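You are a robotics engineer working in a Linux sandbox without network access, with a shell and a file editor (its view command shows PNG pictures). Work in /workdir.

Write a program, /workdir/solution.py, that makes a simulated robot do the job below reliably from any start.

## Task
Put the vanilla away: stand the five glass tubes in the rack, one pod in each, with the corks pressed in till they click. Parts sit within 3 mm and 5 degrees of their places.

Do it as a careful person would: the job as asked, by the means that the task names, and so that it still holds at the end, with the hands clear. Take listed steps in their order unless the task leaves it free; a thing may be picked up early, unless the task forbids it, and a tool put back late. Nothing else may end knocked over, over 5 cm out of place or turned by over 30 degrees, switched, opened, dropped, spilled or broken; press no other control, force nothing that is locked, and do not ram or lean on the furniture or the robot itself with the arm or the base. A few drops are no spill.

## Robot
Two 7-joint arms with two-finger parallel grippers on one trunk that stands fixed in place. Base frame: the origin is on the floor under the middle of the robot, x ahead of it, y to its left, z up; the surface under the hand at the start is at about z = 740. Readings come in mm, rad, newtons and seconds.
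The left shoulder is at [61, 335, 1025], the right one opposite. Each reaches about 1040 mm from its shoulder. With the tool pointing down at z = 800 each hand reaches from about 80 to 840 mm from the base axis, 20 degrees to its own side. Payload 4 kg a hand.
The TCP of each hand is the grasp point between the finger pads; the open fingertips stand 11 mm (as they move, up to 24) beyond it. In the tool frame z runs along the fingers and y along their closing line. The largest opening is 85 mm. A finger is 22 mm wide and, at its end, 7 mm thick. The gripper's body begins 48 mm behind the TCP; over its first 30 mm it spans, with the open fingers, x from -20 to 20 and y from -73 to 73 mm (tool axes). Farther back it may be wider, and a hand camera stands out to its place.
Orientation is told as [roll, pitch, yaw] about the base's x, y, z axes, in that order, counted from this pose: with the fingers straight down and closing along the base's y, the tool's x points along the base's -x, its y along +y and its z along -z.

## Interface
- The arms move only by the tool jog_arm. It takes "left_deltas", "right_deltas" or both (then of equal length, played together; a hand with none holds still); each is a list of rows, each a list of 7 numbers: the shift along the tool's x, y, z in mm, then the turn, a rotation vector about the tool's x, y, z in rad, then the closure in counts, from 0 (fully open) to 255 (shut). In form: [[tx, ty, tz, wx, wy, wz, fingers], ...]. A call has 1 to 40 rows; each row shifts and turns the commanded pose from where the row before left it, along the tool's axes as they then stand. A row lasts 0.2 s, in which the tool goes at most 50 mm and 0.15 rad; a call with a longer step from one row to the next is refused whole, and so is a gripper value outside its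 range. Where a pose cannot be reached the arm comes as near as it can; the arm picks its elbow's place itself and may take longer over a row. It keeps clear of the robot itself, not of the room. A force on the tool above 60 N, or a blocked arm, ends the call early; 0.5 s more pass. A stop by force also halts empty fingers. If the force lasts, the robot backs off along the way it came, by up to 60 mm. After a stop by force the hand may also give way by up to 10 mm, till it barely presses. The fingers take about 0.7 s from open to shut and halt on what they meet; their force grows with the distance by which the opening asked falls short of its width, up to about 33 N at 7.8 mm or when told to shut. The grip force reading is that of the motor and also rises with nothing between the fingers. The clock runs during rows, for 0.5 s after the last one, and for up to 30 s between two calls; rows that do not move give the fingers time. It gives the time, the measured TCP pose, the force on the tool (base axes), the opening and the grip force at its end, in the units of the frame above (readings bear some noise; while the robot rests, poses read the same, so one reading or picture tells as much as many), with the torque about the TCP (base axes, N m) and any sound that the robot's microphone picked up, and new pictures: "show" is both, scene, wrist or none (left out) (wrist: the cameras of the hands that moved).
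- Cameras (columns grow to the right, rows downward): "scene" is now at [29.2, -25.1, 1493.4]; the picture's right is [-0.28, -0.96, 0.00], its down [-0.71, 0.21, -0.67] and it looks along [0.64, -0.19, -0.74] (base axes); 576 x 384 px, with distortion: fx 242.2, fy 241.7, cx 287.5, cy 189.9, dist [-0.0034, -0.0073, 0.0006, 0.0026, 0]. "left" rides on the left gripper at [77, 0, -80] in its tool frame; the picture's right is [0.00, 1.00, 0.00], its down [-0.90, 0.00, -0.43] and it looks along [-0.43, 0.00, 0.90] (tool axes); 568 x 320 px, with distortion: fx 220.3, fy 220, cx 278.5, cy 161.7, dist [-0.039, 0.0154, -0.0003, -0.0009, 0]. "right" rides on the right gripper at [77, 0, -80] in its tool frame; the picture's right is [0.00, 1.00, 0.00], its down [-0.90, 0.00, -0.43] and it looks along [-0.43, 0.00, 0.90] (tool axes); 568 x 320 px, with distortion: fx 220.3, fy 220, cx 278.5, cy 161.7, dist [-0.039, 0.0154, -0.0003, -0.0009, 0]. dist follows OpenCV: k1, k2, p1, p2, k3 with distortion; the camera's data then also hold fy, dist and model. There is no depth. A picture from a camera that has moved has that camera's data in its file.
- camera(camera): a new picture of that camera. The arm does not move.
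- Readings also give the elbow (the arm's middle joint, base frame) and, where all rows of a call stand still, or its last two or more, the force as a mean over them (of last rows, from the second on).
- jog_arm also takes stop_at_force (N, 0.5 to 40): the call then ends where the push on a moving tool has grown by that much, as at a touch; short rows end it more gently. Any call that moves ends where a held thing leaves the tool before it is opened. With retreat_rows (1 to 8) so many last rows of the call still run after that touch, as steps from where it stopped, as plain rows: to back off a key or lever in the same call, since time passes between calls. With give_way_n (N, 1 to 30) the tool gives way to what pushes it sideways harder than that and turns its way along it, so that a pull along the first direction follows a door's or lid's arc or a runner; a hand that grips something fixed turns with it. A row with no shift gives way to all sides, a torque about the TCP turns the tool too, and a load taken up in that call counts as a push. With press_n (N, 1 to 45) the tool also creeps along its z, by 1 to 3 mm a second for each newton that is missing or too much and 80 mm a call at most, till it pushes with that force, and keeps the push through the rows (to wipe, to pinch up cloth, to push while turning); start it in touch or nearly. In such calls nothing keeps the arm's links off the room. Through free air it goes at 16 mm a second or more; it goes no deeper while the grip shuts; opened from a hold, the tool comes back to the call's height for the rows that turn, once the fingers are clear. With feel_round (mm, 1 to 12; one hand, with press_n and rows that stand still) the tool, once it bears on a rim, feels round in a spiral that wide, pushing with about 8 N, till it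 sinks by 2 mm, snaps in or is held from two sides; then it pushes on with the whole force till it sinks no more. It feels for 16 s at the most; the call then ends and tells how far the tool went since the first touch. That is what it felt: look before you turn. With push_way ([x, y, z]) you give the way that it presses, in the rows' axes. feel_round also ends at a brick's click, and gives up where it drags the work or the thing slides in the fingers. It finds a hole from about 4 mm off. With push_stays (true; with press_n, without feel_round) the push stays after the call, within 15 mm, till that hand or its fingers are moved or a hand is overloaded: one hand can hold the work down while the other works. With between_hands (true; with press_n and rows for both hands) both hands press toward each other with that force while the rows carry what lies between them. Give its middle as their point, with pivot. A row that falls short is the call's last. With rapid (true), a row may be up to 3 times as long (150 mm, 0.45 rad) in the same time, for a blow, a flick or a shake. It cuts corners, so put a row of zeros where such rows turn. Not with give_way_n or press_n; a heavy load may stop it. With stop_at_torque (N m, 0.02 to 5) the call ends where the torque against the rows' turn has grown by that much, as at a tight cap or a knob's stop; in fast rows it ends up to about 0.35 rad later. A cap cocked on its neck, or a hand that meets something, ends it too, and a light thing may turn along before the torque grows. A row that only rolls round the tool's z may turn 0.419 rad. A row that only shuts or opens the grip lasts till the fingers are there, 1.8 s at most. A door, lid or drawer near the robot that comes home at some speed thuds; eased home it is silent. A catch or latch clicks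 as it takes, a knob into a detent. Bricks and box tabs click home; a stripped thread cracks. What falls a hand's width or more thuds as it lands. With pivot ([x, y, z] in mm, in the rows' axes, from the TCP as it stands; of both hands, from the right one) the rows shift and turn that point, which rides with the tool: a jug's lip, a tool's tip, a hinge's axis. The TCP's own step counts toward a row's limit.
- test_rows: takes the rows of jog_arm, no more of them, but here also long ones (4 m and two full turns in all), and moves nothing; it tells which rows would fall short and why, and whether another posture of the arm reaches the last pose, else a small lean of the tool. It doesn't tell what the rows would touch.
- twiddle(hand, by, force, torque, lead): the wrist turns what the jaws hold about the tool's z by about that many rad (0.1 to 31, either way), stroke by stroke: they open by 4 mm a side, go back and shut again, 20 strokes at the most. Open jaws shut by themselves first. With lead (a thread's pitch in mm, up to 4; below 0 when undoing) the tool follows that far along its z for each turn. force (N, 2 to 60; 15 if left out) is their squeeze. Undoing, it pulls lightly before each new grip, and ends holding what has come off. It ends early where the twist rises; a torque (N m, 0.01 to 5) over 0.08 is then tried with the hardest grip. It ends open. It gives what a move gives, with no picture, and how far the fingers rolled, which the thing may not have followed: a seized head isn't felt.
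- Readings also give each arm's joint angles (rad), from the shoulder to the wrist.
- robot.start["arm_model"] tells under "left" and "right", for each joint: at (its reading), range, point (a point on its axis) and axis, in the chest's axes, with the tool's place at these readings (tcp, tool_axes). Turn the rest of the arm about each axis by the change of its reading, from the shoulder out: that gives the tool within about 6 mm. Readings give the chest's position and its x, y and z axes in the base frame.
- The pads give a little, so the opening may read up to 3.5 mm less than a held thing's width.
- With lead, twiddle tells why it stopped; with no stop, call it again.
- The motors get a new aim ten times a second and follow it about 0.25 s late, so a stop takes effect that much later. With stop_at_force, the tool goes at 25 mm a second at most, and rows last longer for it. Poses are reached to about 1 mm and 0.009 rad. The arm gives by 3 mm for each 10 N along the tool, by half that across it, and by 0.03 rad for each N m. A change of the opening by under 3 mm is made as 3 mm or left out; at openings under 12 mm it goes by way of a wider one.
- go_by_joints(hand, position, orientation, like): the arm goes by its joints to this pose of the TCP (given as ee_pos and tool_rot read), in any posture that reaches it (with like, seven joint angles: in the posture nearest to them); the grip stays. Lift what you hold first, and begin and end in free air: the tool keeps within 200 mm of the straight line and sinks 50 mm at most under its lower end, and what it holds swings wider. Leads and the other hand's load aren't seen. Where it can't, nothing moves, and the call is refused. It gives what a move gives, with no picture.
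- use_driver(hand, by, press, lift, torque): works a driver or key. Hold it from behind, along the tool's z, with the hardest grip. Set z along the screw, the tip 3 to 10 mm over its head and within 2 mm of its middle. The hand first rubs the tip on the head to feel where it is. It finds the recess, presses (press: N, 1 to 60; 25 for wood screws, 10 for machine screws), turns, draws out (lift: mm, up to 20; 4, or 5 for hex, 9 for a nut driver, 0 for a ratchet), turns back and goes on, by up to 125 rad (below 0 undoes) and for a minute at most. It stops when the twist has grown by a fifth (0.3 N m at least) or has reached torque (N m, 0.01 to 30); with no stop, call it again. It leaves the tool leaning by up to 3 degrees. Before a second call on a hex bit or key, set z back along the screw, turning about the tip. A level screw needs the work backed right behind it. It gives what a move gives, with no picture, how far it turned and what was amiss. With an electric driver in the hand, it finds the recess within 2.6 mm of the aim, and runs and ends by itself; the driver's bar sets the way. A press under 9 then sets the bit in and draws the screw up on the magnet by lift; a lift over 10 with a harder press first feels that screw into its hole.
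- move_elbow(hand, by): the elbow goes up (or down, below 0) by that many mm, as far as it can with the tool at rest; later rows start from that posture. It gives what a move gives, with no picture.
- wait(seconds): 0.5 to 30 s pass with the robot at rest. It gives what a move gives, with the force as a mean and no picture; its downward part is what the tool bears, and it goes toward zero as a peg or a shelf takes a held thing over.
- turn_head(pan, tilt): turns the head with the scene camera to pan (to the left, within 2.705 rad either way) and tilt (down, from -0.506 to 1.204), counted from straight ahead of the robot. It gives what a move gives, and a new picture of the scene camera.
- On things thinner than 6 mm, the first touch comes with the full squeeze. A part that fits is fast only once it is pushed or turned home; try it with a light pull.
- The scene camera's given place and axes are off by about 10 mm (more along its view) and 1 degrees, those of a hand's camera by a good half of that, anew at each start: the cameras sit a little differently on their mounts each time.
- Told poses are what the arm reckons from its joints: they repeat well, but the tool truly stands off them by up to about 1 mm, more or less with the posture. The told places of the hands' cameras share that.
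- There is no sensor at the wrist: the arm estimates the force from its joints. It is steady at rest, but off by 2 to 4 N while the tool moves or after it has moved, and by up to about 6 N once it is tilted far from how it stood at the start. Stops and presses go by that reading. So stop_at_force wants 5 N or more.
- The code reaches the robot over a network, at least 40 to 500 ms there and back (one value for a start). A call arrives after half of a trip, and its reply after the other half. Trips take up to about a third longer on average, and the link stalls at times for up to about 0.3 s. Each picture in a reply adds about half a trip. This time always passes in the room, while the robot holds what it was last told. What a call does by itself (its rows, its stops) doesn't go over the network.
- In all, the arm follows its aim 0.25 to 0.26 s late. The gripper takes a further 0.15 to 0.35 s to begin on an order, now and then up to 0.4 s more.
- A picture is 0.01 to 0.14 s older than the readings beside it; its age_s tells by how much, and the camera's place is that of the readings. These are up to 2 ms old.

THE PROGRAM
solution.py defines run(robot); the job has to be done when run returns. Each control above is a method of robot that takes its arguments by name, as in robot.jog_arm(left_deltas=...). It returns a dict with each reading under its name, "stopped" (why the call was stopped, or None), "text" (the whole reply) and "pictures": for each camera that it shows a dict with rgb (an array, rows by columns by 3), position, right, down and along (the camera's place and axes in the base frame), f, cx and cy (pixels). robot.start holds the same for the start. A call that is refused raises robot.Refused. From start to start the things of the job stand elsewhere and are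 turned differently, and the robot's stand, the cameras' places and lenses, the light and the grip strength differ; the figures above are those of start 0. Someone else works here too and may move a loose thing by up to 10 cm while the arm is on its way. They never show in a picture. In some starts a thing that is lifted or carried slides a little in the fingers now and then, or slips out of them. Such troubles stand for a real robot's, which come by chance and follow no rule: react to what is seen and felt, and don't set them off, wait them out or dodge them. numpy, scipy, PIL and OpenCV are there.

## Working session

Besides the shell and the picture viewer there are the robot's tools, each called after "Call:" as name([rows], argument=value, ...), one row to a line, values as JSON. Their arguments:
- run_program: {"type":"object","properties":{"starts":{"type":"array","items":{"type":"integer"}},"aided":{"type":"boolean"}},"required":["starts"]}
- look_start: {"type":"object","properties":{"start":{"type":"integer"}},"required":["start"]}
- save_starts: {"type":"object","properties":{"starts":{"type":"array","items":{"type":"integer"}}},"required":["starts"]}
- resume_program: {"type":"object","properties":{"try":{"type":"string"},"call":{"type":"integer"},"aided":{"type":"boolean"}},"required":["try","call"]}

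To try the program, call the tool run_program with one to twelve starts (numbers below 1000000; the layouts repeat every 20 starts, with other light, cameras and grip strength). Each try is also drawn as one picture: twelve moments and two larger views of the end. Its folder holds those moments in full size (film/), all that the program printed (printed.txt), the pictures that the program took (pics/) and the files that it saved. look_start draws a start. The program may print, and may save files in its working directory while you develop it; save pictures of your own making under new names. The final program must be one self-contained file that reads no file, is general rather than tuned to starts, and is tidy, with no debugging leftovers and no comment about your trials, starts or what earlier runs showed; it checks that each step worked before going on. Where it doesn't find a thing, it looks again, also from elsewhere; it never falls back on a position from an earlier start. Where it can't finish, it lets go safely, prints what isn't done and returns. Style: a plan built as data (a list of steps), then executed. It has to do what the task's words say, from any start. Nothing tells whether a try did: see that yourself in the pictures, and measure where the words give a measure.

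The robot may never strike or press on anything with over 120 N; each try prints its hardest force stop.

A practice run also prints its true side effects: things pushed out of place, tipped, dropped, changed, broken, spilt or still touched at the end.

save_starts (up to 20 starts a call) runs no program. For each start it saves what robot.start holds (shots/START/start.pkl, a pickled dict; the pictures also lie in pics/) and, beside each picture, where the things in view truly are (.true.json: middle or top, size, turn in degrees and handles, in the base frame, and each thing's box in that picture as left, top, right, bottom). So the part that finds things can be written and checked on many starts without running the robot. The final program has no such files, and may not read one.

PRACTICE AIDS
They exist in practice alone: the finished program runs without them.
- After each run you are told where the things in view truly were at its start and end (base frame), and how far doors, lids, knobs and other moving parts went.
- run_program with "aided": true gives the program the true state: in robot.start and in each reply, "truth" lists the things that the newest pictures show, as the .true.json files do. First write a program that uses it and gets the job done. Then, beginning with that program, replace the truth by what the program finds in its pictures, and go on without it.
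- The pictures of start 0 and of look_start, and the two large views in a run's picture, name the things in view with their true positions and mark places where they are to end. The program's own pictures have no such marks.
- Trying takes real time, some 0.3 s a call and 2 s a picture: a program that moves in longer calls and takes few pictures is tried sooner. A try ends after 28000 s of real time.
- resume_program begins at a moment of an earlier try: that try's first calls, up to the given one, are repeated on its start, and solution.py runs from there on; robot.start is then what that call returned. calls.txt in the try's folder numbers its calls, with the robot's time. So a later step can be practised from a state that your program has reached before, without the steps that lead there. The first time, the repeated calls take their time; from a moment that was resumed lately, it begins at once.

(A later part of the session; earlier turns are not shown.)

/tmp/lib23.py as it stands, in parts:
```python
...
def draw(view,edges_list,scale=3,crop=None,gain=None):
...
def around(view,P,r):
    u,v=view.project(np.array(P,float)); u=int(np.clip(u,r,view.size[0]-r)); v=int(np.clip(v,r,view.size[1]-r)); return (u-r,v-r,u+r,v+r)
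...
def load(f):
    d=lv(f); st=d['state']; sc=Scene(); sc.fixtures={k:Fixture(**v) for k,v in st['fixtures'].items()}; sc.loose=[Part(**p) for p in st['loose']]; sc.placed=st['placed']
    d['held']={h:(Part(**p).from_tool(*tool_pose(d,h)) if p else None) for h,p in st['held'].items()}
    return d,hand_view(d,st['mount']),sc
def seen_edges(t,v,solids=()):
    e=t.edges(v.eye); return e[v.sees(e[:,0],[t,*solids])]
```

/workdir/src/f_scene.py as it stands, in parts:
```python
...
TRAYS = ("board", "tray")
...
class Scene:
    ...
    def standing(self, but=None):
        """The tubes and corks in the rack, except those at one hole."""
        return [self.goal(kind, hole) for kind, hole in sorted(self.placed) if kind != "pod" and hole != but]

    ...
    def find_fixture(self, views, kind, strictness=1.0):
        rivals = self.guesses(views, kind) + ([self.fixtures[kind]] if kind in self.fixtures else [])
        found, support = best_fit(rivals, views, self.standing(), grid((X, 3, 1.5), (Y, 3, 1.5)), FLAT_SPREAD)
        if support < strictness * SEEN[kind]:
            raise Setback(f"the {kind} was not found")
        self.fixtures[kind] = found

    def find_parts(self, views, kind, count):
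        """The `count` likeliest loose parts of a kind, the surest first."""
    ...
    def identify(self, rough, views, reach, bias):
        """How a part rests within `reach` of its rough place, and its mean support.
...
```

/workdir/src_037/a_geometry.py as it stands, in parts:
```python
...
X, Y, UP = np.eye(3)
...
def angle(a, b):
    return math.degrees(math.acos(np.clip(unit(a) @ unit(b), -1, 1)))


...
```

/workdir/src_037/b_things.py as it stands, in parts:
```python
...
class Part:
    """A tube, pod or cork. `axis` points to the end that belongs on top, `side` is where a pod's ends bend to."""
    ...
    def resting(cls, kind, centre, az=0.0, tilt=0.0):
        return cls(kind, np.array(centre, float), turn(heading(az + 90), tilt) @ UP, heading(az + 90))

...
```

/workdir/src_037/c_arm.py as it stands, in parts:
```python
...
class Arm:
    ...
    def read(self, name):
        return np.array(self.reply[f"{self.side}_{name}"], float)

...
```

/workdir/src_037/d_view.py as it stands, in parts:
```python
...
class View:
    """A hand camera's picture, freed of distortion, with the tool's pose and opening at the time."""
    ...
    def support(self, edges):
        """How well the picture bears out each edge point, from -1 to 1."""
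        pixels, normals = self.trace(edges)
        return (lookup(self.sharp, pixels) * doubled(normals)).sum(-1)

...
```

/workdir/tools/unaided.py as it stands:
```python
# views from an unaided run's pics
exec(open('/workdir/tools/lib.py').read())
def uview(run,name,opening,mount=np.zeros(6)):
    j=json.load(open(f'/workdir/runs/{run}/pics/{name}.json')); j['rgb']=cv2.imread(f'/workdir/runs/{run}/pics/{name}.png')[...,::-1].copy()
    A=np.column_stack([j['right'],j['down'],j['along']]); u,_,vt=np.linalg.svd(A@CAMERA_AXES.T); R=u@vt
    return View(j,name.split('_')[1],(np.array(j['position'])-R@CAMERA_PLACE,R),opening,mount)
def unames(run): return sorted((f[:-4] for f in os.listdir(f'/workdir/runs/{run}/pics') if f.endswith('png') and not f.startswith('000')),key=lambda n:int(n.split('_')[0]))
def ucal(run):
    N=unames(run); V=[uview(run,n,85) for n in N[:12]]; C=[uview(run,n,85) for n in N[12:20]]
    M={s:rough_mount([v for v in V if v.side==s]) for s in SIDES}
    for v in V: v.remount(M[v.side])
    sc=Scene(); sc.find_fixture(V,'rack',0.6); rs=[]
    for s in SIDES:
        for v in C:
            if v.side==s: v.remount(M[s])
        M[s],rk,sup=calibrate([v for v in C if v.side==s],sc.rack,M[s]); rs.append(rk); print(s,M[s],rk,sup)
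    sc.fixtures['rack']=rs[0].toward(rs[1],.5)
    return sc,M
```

View /workdir/runs/037_start139/film.png

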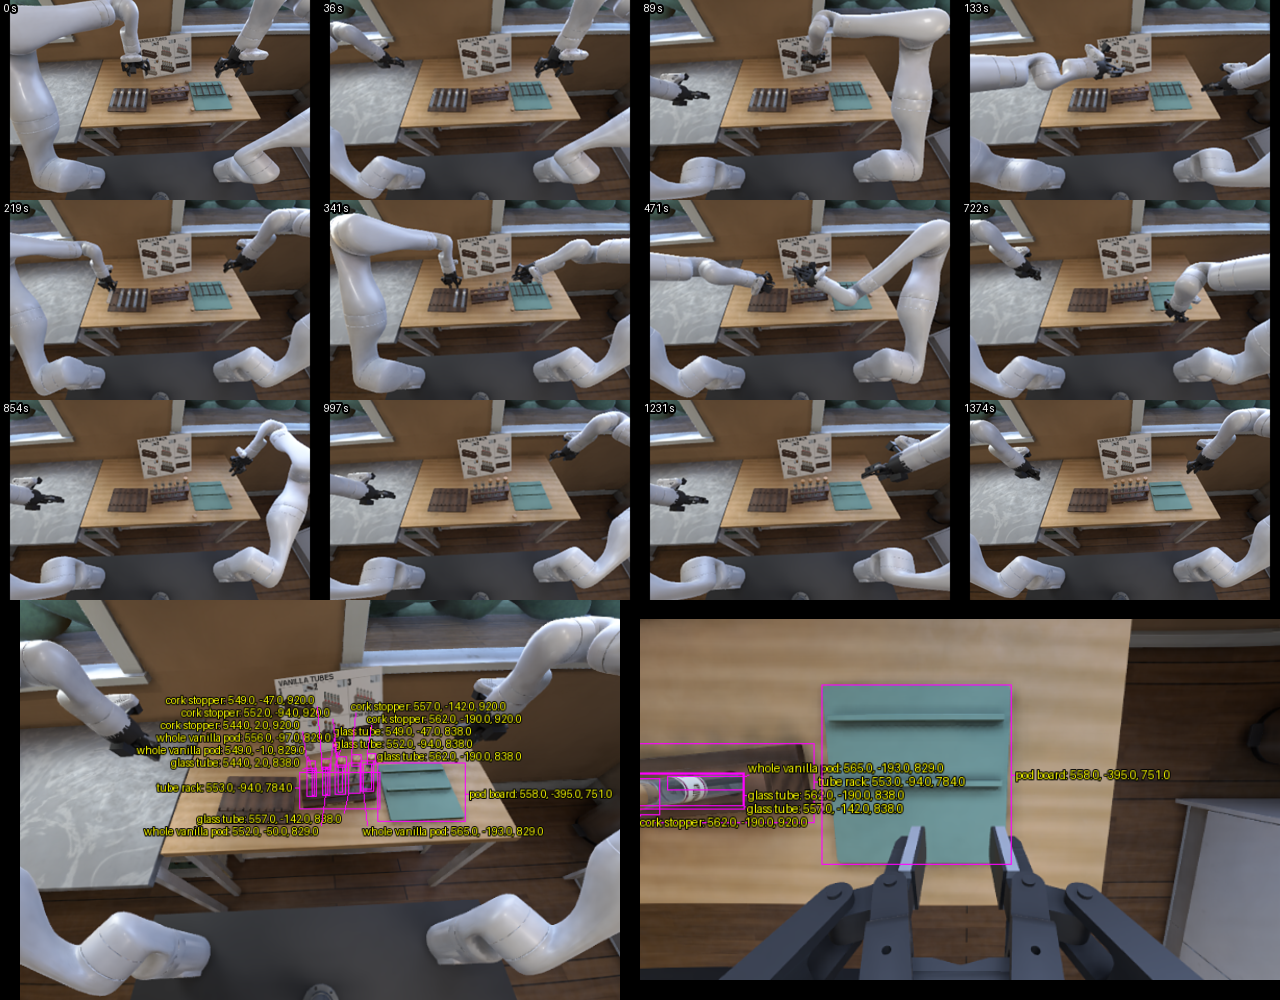

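```bash
cd /workdir && python - <<'E'
import cv2, numpy as np, json
ims=[]
for n in ('468_left','503_left','705_right','760_right','860_left','950_left'):
    im=cv2.imread(f'runs/037_start139/pics/{n}.png'); im=cv2.resize(np.clip(im*1.3,0,255).astype(np.uint8),None,fx=1.4,fy=1.4,interpolation=cv2.INTER_CUBIC); cv2.putText(im,n,(5,20),0,0.7,(0,0,255),2); ims.append(im)
cv2.imwrite('/tmp/v37.png',np.vstack([np.hstack(ims[i:i+2]) for i in range(0,6,2)]))
E
```

```text
(no output)
```

View /tmp/v37.png

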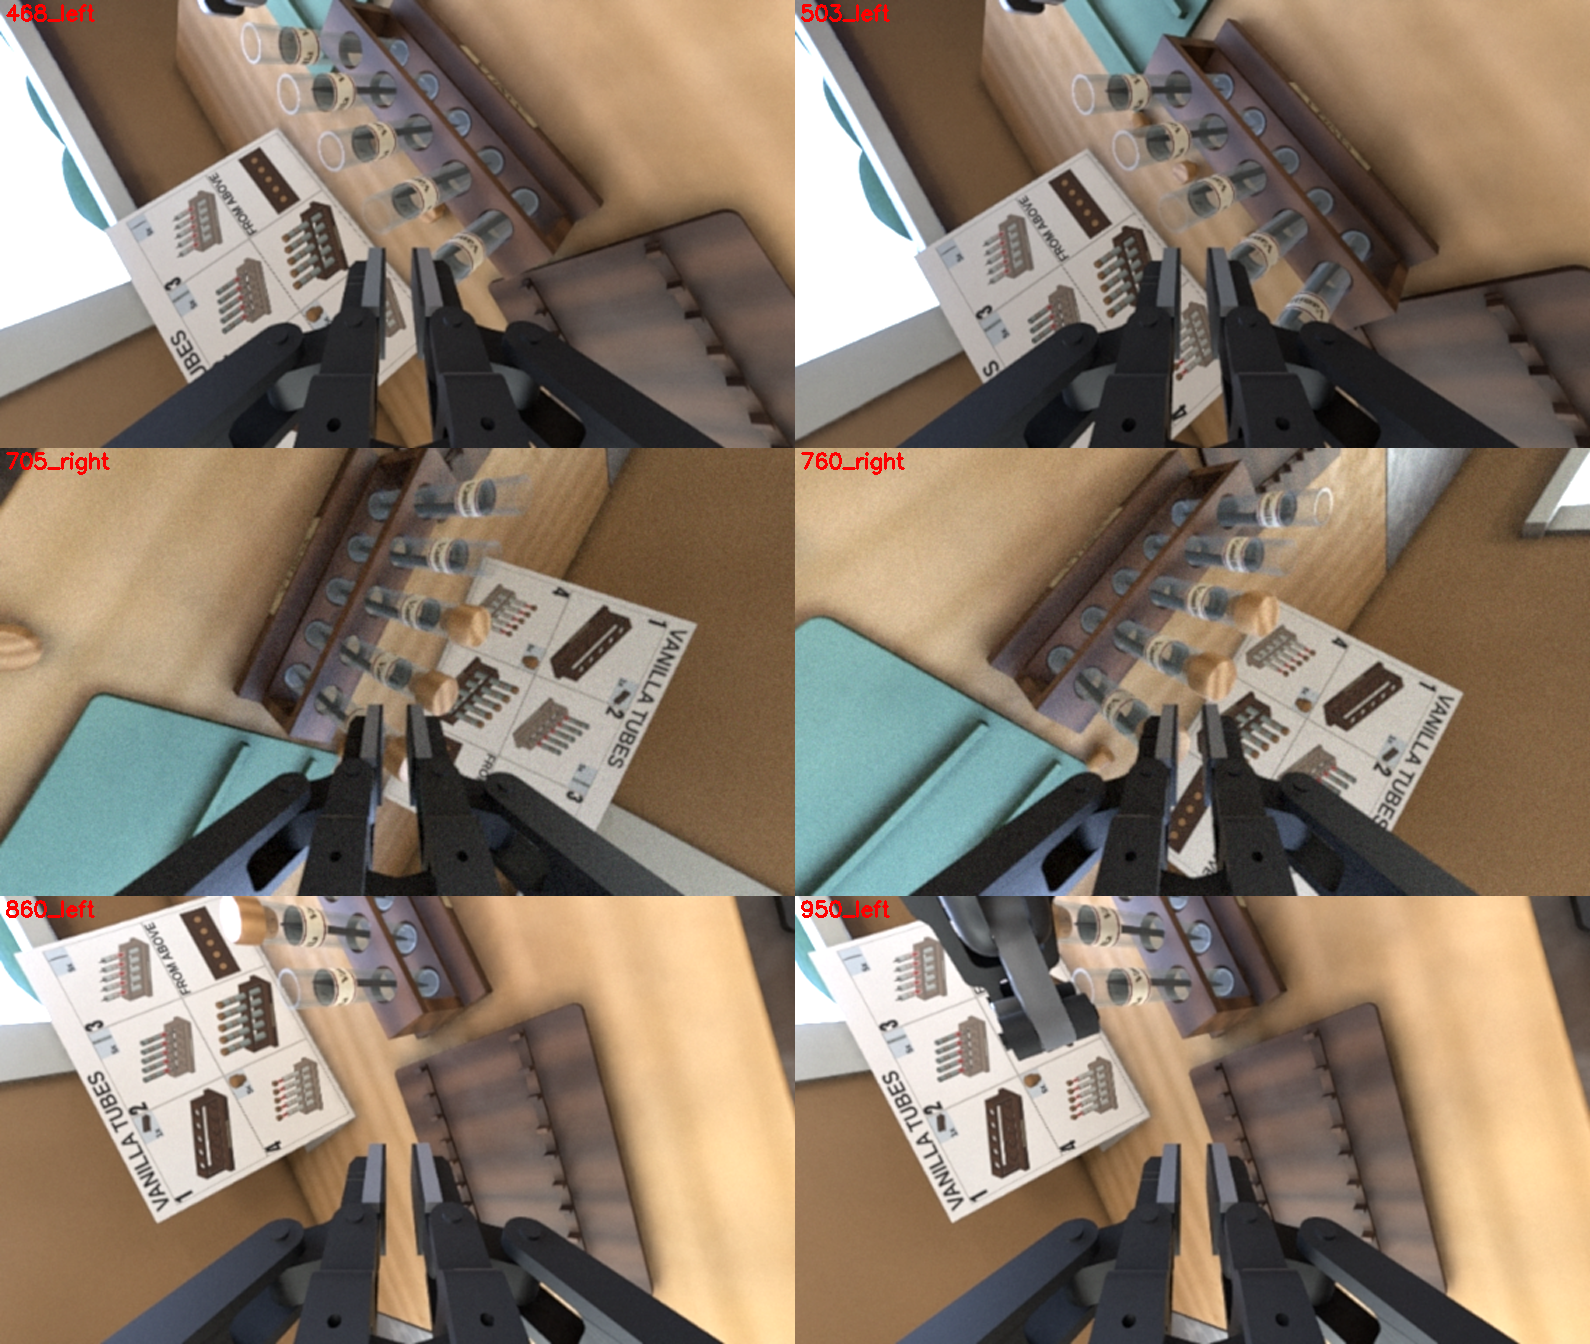

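```bash
cd /workdir && ls runs/037_start138/pics | grep png | sed -n 20,150p | tr '\n' ' '; python - <<'E'
import cv2, numpy as np, json
ims=[]
for n in ('701_right','757_right','856_right','818_right','821_right','920_right','924_right','929_right'):
    im=cv2.imread(f'runs/037_start139/pics/{n}.png'); cv2.putText(im,n,(5,20),0,0.7,(0,0,255),2); ims.append(im)
    j=json.load(open(f'runs/037_start139/pics/{n}.json')); print(n,j['position'],j['along'],j['right'])
cv2.imwrite('/tmp/v38.png',np.vstack([np.hstack(ims[i:i+2]) for i in range(0,8,2)]))
E
```

```text
104_right.png 109_right.png 112_right.png 122_right.png 127_left.png 130_left.png 137_left.png 154_right.png 156_left.png 166_right.png 170_left.png 174_left.png 180_left.png 192_right.png 194_left.png 204_right.png 207_left.png 210_left.png 219_left.png 231_right.png 233_left.png 242_right.png 246_left.png 249_left.png 253_left.png 260_left.png 263_left.png 266_left.png 270_left.png 276_left.png 286_right.png 293_right.png 297_right.png 300_right.png 303_right.png 309_right.png 313_left.png 316_left.png 321_left.png 333_right.png 335_left.png 343_right.png 349_right.png 359_left.png 368_left.png 375_left.png 378_left.png 381_left.png 385_left.png 388_left.png 396_right.png 404_right.png 407_right.png 410_right.png 413_right.png 416_right.png 420_left.png 427_left.png 435_left.png 439_left.png 442_left.png 445_left.png 448_left.png 451_left.png 454_right.png 457_right.png 460_right.png 463_right.png 466_right.png 469_right.png 474_right.png 477_right.png 485_left.png 495_left.png 502_left.png 505_left.png 508_left.png 511_left.png 517_left.png 520_right.png 528_right.png 531_right.png 534_right.png 537_right.png 543_right.png 547_left.png 550_left.png 557_left.png 572_right.png 574_left.png 582_right.png 586_right.png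 589_right.png 595_right.png 614_left.png 616_right.png 626_left.png 630_right.png 633_right.png 639_right.png 651_left.png 653_right.png 661_left.png 665_right.png 668_right.png 677_right.png 688_left.png 690_right.png 699_left.png 703_right.png 706_right.png 713_right.png 724_left.png 726_right.png 736_left.png 740_right.png 743_right.png 751_right.png 761_left.png 763_right.png 770_left.png 773_right.png 776_right.png 781_right.png 787_right.png 811_left.png 814_left.png 819_left.png 826_left.png 844_right.png 847_right.png 701_right [481.3, -149.7, 962.0] [-0.2012, 0.1186, -0.9724] [-0.4978, -0.8674, -0.0027]
757_right [516.3, -280.4, 962.1] [-0.1145, -0.2026, -0.9725] [0.8662, -0.4996, 0.0021]
856_right [583.7, -381.4, 960.8] [-0.2321, 0.004, -0.9727] [0.0041, -1.0, -0.0052]
818_right [477.6, -237.0, 961.7] [-0.1212, 0.204, -0.9715] [-0.8666, -0.4992, 0.0034]
821_right [401.3, -296.8, 938.1] [-0.1153, 0.2023, -0.9726] [-0.8661, -0.4998, -0.0013]
920_right [763.5, -336.7, 947.7] [-0.0098, 0.4364, -0.8997] [-0.9998, -0.0196, 0.0015]
924_right [686.6, -321.7, 919.8] [0.0099, 0.4296, -0.903] [-0.9996, 0.0295, 0.0031]
929_right [687.7, -321.1, 850.2] [0.0101, 0.4295, -0.9031] [-0.9996, 0.0299, 0.003]
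```

View /tmp/v38.png

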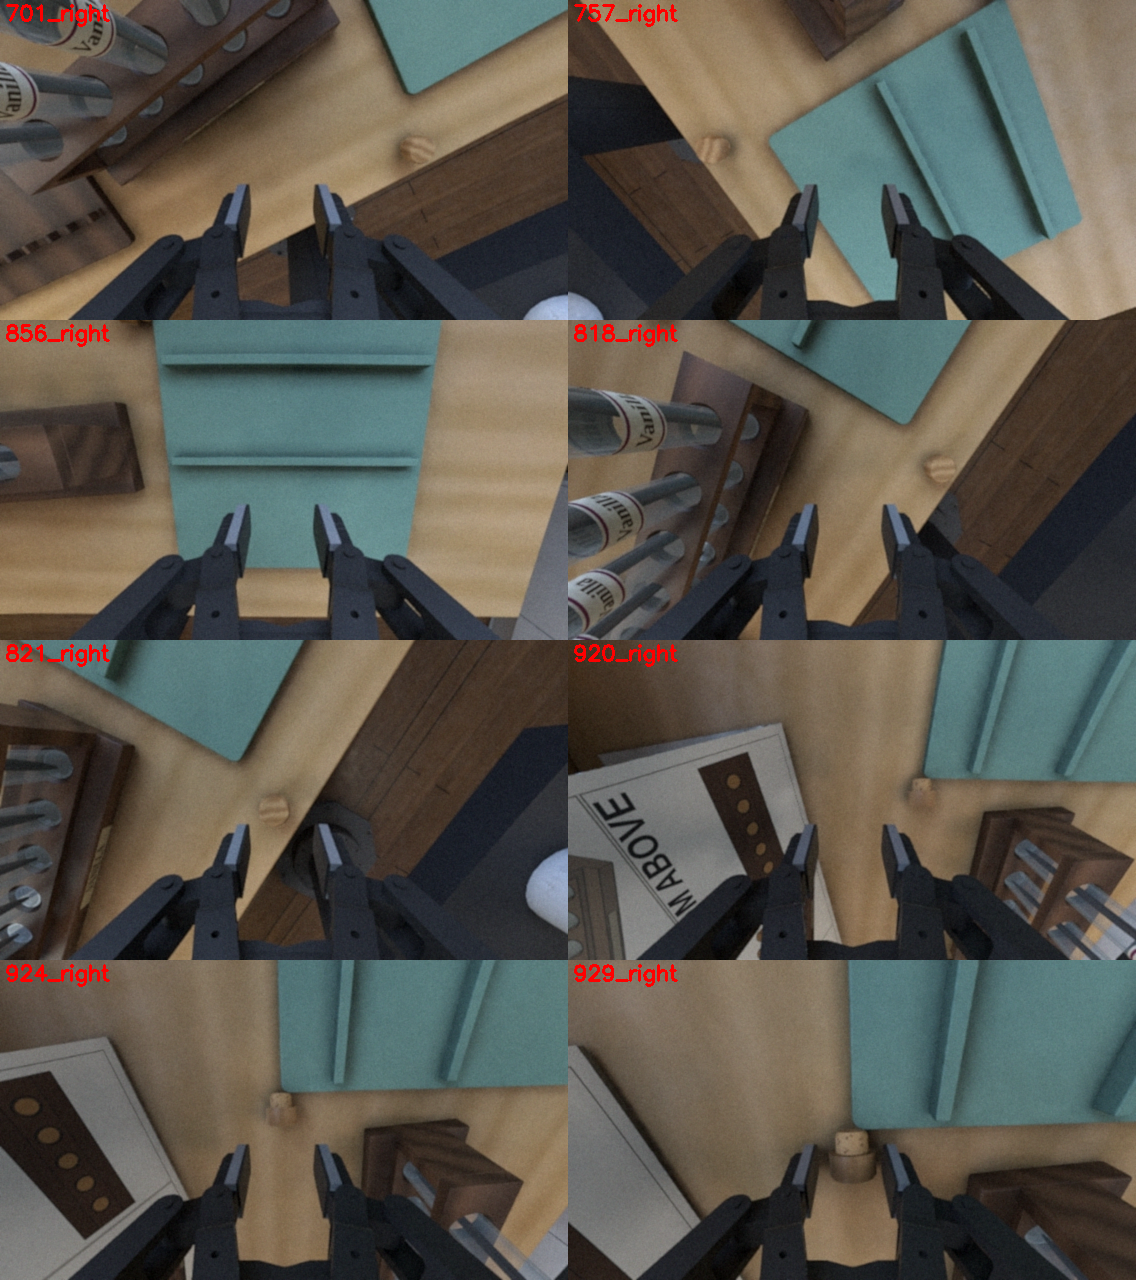

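```bash
cd /workdir && cat > /tmp/u5.py <<'E'
exec(open('/workdir/tools/unaided.py').read())
run='037_start139'; sc,M=ucal(run); N=unames(run)
V=[uview(run,n,85,M[n.split('_')[1]]) for n in N[:19]]
for k in ('table',*TRAYS,'card'): sc.find_fixture(V,k)
pickle.dump(({k:vars(v) for k,v in sc.fixtures.items()},M),open('/tmp/u139.pkl','wb'))
G=[uview(run,n,85,M[n.split('_')[1]]) for n in N if 708<=int(n.split('_')[0])<=751]
sc.placed={(kind,h) for kind in ('tube','pod') for h in range(5)}|{('cork',h) for h in range(3)}
_w=View.without
C=sc.find_parts(G,'cork',2); print(C)
part=min(C,key=lambda p:p.centre[0]); ims=[]
for n in ('701','757','818','821'):
    v=uview(run,n+'_right',39,M['right'])
    for on in (0,1):
        View.without=_w if on else (lambda s,e:s)
        f,s=sc.identify(part,[v],9,5); print(n,on,f.centre,round(angle(f.axis,UP)),round(s,3))
    e=seen_edges(f,v); sp=v.support(e)
    ims.append(draw(v,[(e[sp>.2],(0,255,0)),(e[sp<=.2],(255,0,0))],6,around(v,f.centre,32),1.4))
cv2.imwrite('/tmp/u5.png',np.hstack(ims)[...,::-1])
E
python /tmp/u5.py; python - <<'E'
import cv2, numpy as np, json
ims=[]
for n in ('246_left','249_left','313_left','359_left','420_left','427_left','485_left','495_left','547_left','550_left'):
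    im=cv2.imread(f'runs/037_start138/pics/{n}.png'); cv2.putText(im,n,(5,20),0,0.7,(0,0,255),2); ims.append(im)
    j=json.load(open(f'runs/037_start138/pics/{n}.json')); print(n,j['position'],j['along'],j['right'])
cv2.imwrite('/tmp/v39.png',np.vstack([np.hstack(ims[i:i+2]) for i in range(0,10,2)]))
E
```

```text
left [-3.35  7.85  1.14 -0.4   0.04  0.28] Fixture(kind='rack', centre=array([551.7 , -93.96, 740.  ]), normal=np.float64(5.040769344045497)) 0.4815879766084405
right [ -1.48   4.6  -10.14   0.14  -0.19   0.01] Fixture(kind='rack', centre=array([552.24, -93.16, 740.  ]), normal=np.float64(4.979822081605208)) 0.47666024005916946
[Part(kind='cork', centre=array([ 379.53, -246.52,  753.64]), axis=array([-0.,  0.,  1.]), side=array([-0.,  1., -0.])), Part(kind='cork', centre=array([653.07, 316.25, 763.52]), axis=array([0., 0., 1.]), side=array([ 0.,  1., -0.]))]
701 0 [ 376.46 -247.06  753.57] 0 0.125
701 1 [ 377.38 -246.66  753.41] 0 0.104
757 0 [ 378.81 -246.79  753.54] 0 0.197
757 1 [ 387.78 -248.17  753.42] 0 0.11
818 0 [ 375.64 -248.74  753.45] 0 0.162
818 1 [ 372.85 -249.11  753.6 ] 0 0.161
821 0 [ 380.16 -247.16  753.51] 0 0.173
821 1 [ 380.16 -247.16  753.51] 0 0.173
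246_left [728.2, 377.4, 961.9] [-0.4084, 0.114, -0.9057] [-0.2729, -0.962, 0.002]
249_left [429.9, 204.6, 1032.4] [0.7262, 0.023, -0.687] [-0.6261, 0.4346, -0.6473]
313_left [742.3, 432.6, 959.6] [-0.4148, 0.1131, -0.9029] [-0.2653, -0.9642, 0.0011]
359_left [430.5, 252.9, 1032.7] [0.7219, 0.0244, -0.6916] [-0.6302, 0.436, -0.6424]
420_left [878.9, 213.8, 966.4] [-0.2334, -0.0018, -0.9723] [0.0002, -1.0, 0.0018]
427_left [498.4, 321.0, 1032.8] [0.6331, -0.3461, -0.6923] [-0.3245, 0.6934, -0.6434]
485_left [460.8, 290.9, 1033.1] [0.7022, -0.1659, -0.6924] [-0.4923, 0.5894, -0.6405]
495_left [419.4, 325.0, 1085.5] [-0.008, -0.0028, -1.0] [0.0013, -1.0, 0.0027]
547_left [701.2, 384.8, 970.3] [-0.2882, 0.0814, -0.9541] [-0.2685, -0.9633, -0.0011]
550_left [697.9, 244.5, 939.0] [-0.2881, 0.0816, -0.9541] [-0.2688, -0.9632, -0.0012]
```

View /tmp/u5.png

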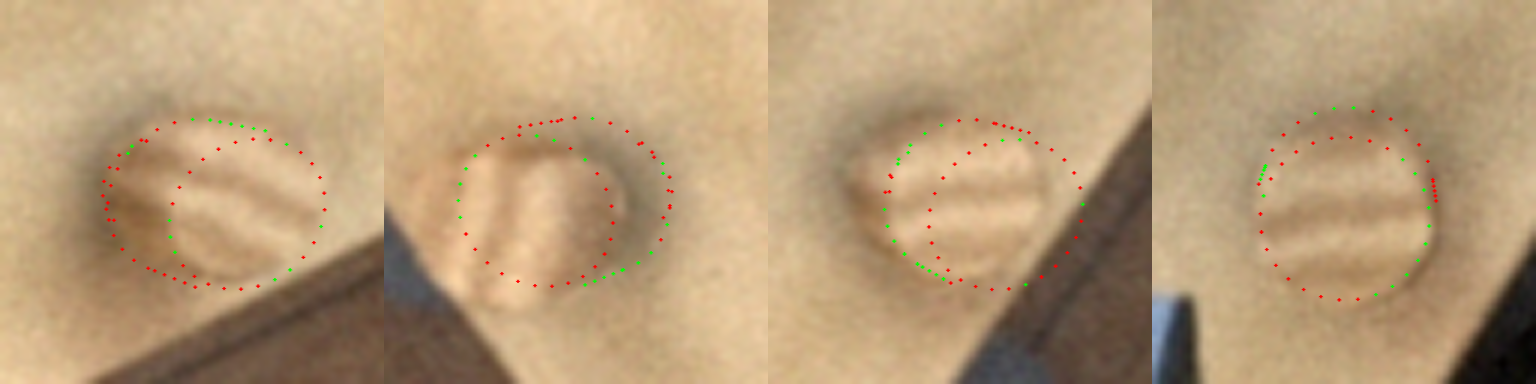

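View /tmp/v39.png

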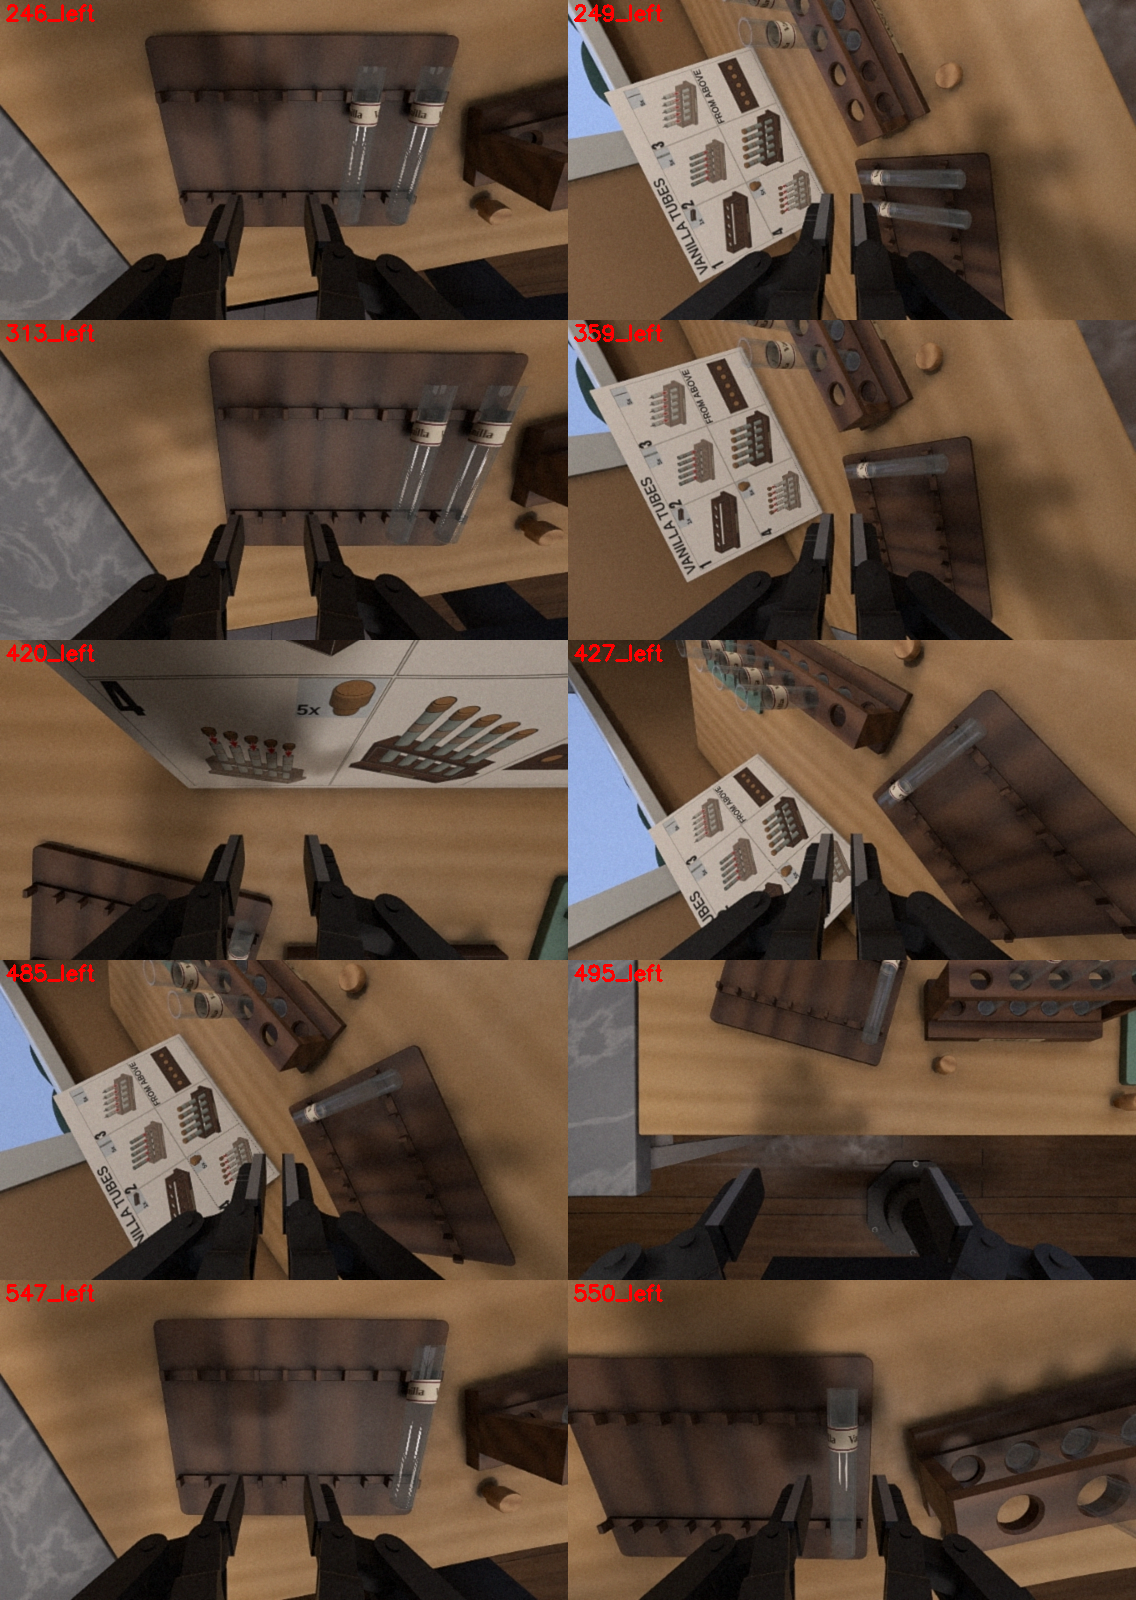

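```bash
cd /workdir; cat > /tmp/u6.py <<'E'
exec(open('/workdir/tools/unaided.py').read())
run='037_start138'; sc,M=ucal(run); N=unames(run)
V=[uview(run,n,85,M[n.split('_')[1]]) for n in N[:19]]
for k in ('table',*TRAYS,'card'): sc.find_fixture(V,k)
pickle.dump(({k:vars(v) for k,v in sc.fixtures.items()},M),open('/tmp/u138.pkl','wb'))
part=Part.resting('tube',[613,270,766.5],-16,90); ims=[]
sc.placed={('tube',h) for h in range(4)}
W={n:uview(run,n,35,M[n.split('_')[1]]) for n in ('246_left','349_right','474_right','477_right','547_left','550_left')}
for n,v in W.items():
    f,s=sc.identify(part,[v],9,5); print(n,v.eye,f.centre,round(f.az),round(s,3))
    e=seen_edges(f,v,[sc.rack,*sc.standing()]); sp=v.support(e)
    ims.append(draw(v,[(e[sp>.2],(0,255,0)),(e[sp<=.2],(255,0,0))],2,around(v,f.centre,120),1.6))
for n in ('246_left','547_left'): print(n,'+550',sc.identify(part,[W[n],W['550_left']],9,2.5)[1])
cv2.imwrite('/tmp/u6.png',np.vstack([np.hstack(ims[:3]),np.hstack(ims[3:])])[...,::-1])
E
python /tmp/u6.py; for k in tube pod; do grep -h "FIT look_again $k" runs/0{15,22,27,34,35}_start*/log.txt | sort -k4 -n | head -22 | cut -c1-120; done
```

```text
left [ 2.66 -0.38 -2.35  0.25  0.07 -0.09] Fixture(kind='rack', centre=array([592.05,  64.78, 740.  ]), normal=np.float64(0.38846276241967326)) 0.4573992825416522
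right [-0.65  2.25 -2.19  0.38 -0.09 -0.28] Fixture(kind='rack', centre=array([592.33,  66.23, 740.  ]), normal=np.float64(0.2102843601950767)) 0.5026641137534691
246_left [728.76 374.48 963.88] [612.45 268.4  765.27] -16 0.223
349_right [ 571.79 -564.55  889.49] [593.22 266.31 766.5 ] -18 0.0
474_right [ 495.74 -556.4   867.14] [593.22 266.31 766.5 ] -18 0.0
477_right [ 713.32 -369.83  934.64] [593.22 266.31 766.5 ] -18 0.0
547_left [701.51 381.95 972.43] [612.67 268.1  765.16] -16 0.249
550_left [698.21 241.65 941.13] [612.13 269.29 765.29] -15 0.397
246_left +550 0.29293245833212067
547_left +550 0.31791858399197576
FIT look_again tube 0.15 [625.6 475.2 758.5] tilt 90 err [ 16.6 -19.8 -12. ] 3.0deg foot [ 16.4 -20.9  -8. ] (tilt 87)
FIT look_again tube 0.18 [641.4 260.8 753.1] tilt 90 err [ 11.4  -7.2 -13.4] 1.2deg foot [ 11.7  -5.6 -13. ] (tilt 90)
FIT look_again tube 0.18 [652.4 314.7 755.5] tilt 90 err [ -3.6 -11.3 -15.5] 7.1deg foot [ -5.6 -16.5 -23.6] (tilt 96)
FIT look_again tube 0.20 [624.3 561.2 752.8] tilt 90 err [-48.7  73.2 -13.7] 174.1deg foot [109.5  50.8 -13.5] (tilt 90)
FIT look_again tube 0.20 [645.1 254.5 756.4] tilt 90 err [ 15.1 -13.5 -10.1] 3.9deg foot [ 14.2 -18.9 -10.2] (tilt 90)
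FIT look_again tube 0.21 [640.8 255.7 757.2] tilt 90 err [ 10.8 -12.3  -9.3] 4.4deg foot [  9.9 -18.4  -9. ] (tilt 90)
FIT look_again tube 0.21 [644.5 254.8 756.5] tilt 90 err [ 14.5 -13.2 -10. ] 4.6deg foot [ 13.6 -19.5 -10.2] (tilt 90)
FIT look_again tube 0.22 [602.7 264.  757.1] tilt 90 err [-27.3  -4.   -9.4] 2.0deg foot [-27.8  -6.8  -9.5] (tilt 90)
FIT look_again tube 0.22 [652.5 317.3 757.1] tilt 90 err [ -3.5  -8.7 -13.9] 6.4deg foot [ -4.8 -11.3 -22.3] (tilt 96)
FIT look_again tube 0.23 [608.9 317.1 757.3] tilt 90 err [-0.1  0.1 -9.2] 178.4deg foot [159.3 -14.4  -9.1] (tilt 90)
FIT look_again tube 0.23 [626.3 257.5 755.1] tilt 90 err [ -3.7 -10.5 -11.4] 0.6deg foot [ -3.6  -9.7 -11.3] (tilt 90)
FIT look_again tube 0.23 [673.9 487.9 757. ] tilt 90 err [ 0.9 -0.1 -9.5] 179.5deg foot [157.8 -31.3  -9.5] (tilt 90)
FIT look_again tube 0.24 [626.8 259.3 757.8] tilt 90 err [-3.2 -8.7 -8.7] 0.1deg foot [-3.2 -8.8 -8.7] (tilt 90)
FIT look_again tube 0.24 [649.6 274.4 751.4] tilt 90 err [ 19.6   6.4 -15.1] 177.1deg foot [175.8 -28.2 -15. ] (tilt 90)
FIT look_again tube 0.25 [626.7 483.4 757.8] tilt 90 err [ 0.7  0.4 -8.7] 179.1deg foot [159.9 -15.1  -9.1] (tilt 90)
FIT look_again tube 0.25 [653.6 317.3 757.7] tilt 90 err [ -2.4  -8.7 -13.3] 6.6deg foot [ -3.9 -12.  -21.7] (tilt 96)
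FIT look_again tube 0.26 [622.2 550.1 751.2] tilt 90 err [ -9.8  10.1 -15.3] 179.1deg foot [149.5  -5.4 -15.2] (tilt 90)
FIT look_again tube 0.27 [633.1 268.6 758.5] tilt 90 err [ 3.1  0.6 -8. ] 0.4deg foot [ 3.   0.1 -8.1] (tilt 90)
FIT look_again tube 0.28 [553.9 246.9 762.8] tilt 90 err [-0.1 -3.1 -3.7] 0.4deg foot [-0.1 -2.5 -3.8] (tilt 90)
FIT look_again tube 0.28 [554.8 249.  765.6] tilt 90 err [ 0.8 -1.  -0.9] 0.7deg foot [ 0.9 -0.1 -0.7] (tilt 90)
FIT look_again tube 0.28 [595.5 379.6 761.7] tilt 90 err [-1.5  2.6 -4.8] 1.1deg foot [-1.3  1.1 -4.9] (tilt 90)
FIT look_again tube 0.28 [612.8 267.9 762.3] tilt 90 err [-0.2 -2.1 -4.2] 0.1deg foot [-0.2 -2.3 -4.2] (tilt 90)
FIT look_again pod 0.32 [ 618.9 -132.8  743.3] tilt 90 err [-4.1  1.2 -6.2] 86.3deg foot [-65.9 -65.7   4.2] (tilt 99)
FIT look_again pod 0.34 [ 621.9 -133.   746.7] tilt 95 err [-1.1  1.  -2.8] 82.8deg foot [-57.8 -65.   13.4] (tilt 99)
FIT look_again pod 0.35 [ 699.  -195.   743.1] tilt 90 err [ 1.  -3.  -6.4] 9.7deg foot [-2.8  2.1  2.9] (tilt 98)
FIT look_again pod 0.35 [ 714.1 -170.3  741.9] tilt 90 err [ 0.1 -1.3 -8.6] 86.0deg foot [-58.8 -70.3 -20.1] (tilt 100)
FIT look_again pod 0.36 [ 714.2 -173.1  742. ] tilt 90 err [ 0.2 -4.1 -8.5] 86.9deg foot [ 74.1 -57.7 -20.1] (tilt 100)
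FIT look_again pod 0.37 [ 714.  -173.4  741.7] tilt 90 err [ 0.  -4.4 -8.8] 86.8deg foot [ 74.  -58.  -20.4] (tilt 100)
FIT look_again pod 0.38 [ 587.7 -353.   764.6] tilt 90 err [ -35.3 -219.    15.1] 87.5deg foot [ -98.5 -285.9   25.6] (t
FIT look_again pod 0.38 [ 625.3 -132.2  753.5] tilt 100 err [2.3 1.8 4. ] 81.2deg foot [-51.6 -63.   26.2] (tilt 99)
FIT look_again pod 0.38 [ 730.4 -171.5  742.4] tilt 90 err [16.4 -2.5 -8.1] 89.4deg foot [ 90.8 -59.1 -19.7] (tilt 100)
FIT look_again pod 0.39 [ 713.2 -173.   742.6] tilt 90 err [-0.8 -4.  -7.9] 88.3deg foot [-59.5 -75.7 -19.6] (tilt 100)
FIT look_again pod 0.43 [ 698.  -192.4  748.3] tilt 85 err [-0.  -0.4 -1.2] 13.7deg foot [  2.1  -3.1 -16.8] (tilt 98)
FIT look_again pod 0.44 [ 685.7 -440.8  752.4] tilt 90 err [ -0.3  -8.8 -12.1] 0.7deg foot [ -0.3  -9.6 -12.1] (tilt 90)
FIT look_again pod 0.44 [ 697.9 -192.4  748.1] tilt 85 err [-0.1 -0.4 -1.4] 13.7deg foot [  2.  -3. -17.] (tilt 98)
FIT look_again pod 0.45 [ 682.3 -384.   764.5] tilt 90 err [-0.7  0.  -0. ] 0.0deg foot [-0.7 -0.  -0. ] (tilt 90)
FIT look_again pod 0.46 [ 618.3 -124.5  742.3] tilt 90 err [-4.7  9.5 -7.2] 84.6deg foot [-64.6 -57.2   3.3] (tilt 99)
FIT look_again pod 0.46 [ 677.6 -287.8  764.5] tilt 90 err [-0.4  0.2  0. ] 0.0deg foot [-0.4  0.2 -0. ] (tilt 90)
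FIT look_again pod 0.46 [ 704.8 -170.8  753.1] tilt 100 err [-9.2 -1.8  2.6] 84.7deg foot [-67.1 -71.2   2.6] (tilt 100)
FIT look_again pod 0.47 [ 675.1 -239.7  764.3] tilt 90 err [ 0.1  0.3 -0.2] 0.0deg foot [ 0.1  0.3 -0.2] (tilt 90)
FIT look_again pod 0.47 [ 679.6 -336.   764.2] tilt 90 err [-0.4  0.  -0.3] 0.1deg foot [-0.4  0.1 -0.3] (tilt 90)
FIT look_again pod 0.47 [ 713.1 -163.9  742.3] tilt 90 err [-0.9  5.1 -8.2] 80.0deg foot [-59.8 -56.7 -19.7] (tilt 100)
FIT look_again pod 0.48 [ 621.8 -132.6  747.9] tilt 95 err [-1.2  1.4 -1.6] 83.9deg foot [-59.3 -64.8  14.7] (tilt 99)
FIT look_again pod 0.48 [ 685.9 -432.5  763.8] tilt 90 err [-0.1 -0.5 -0.7] 0.1deg foot [-0.1 -0.7 -0.7] (tilt 90)
```

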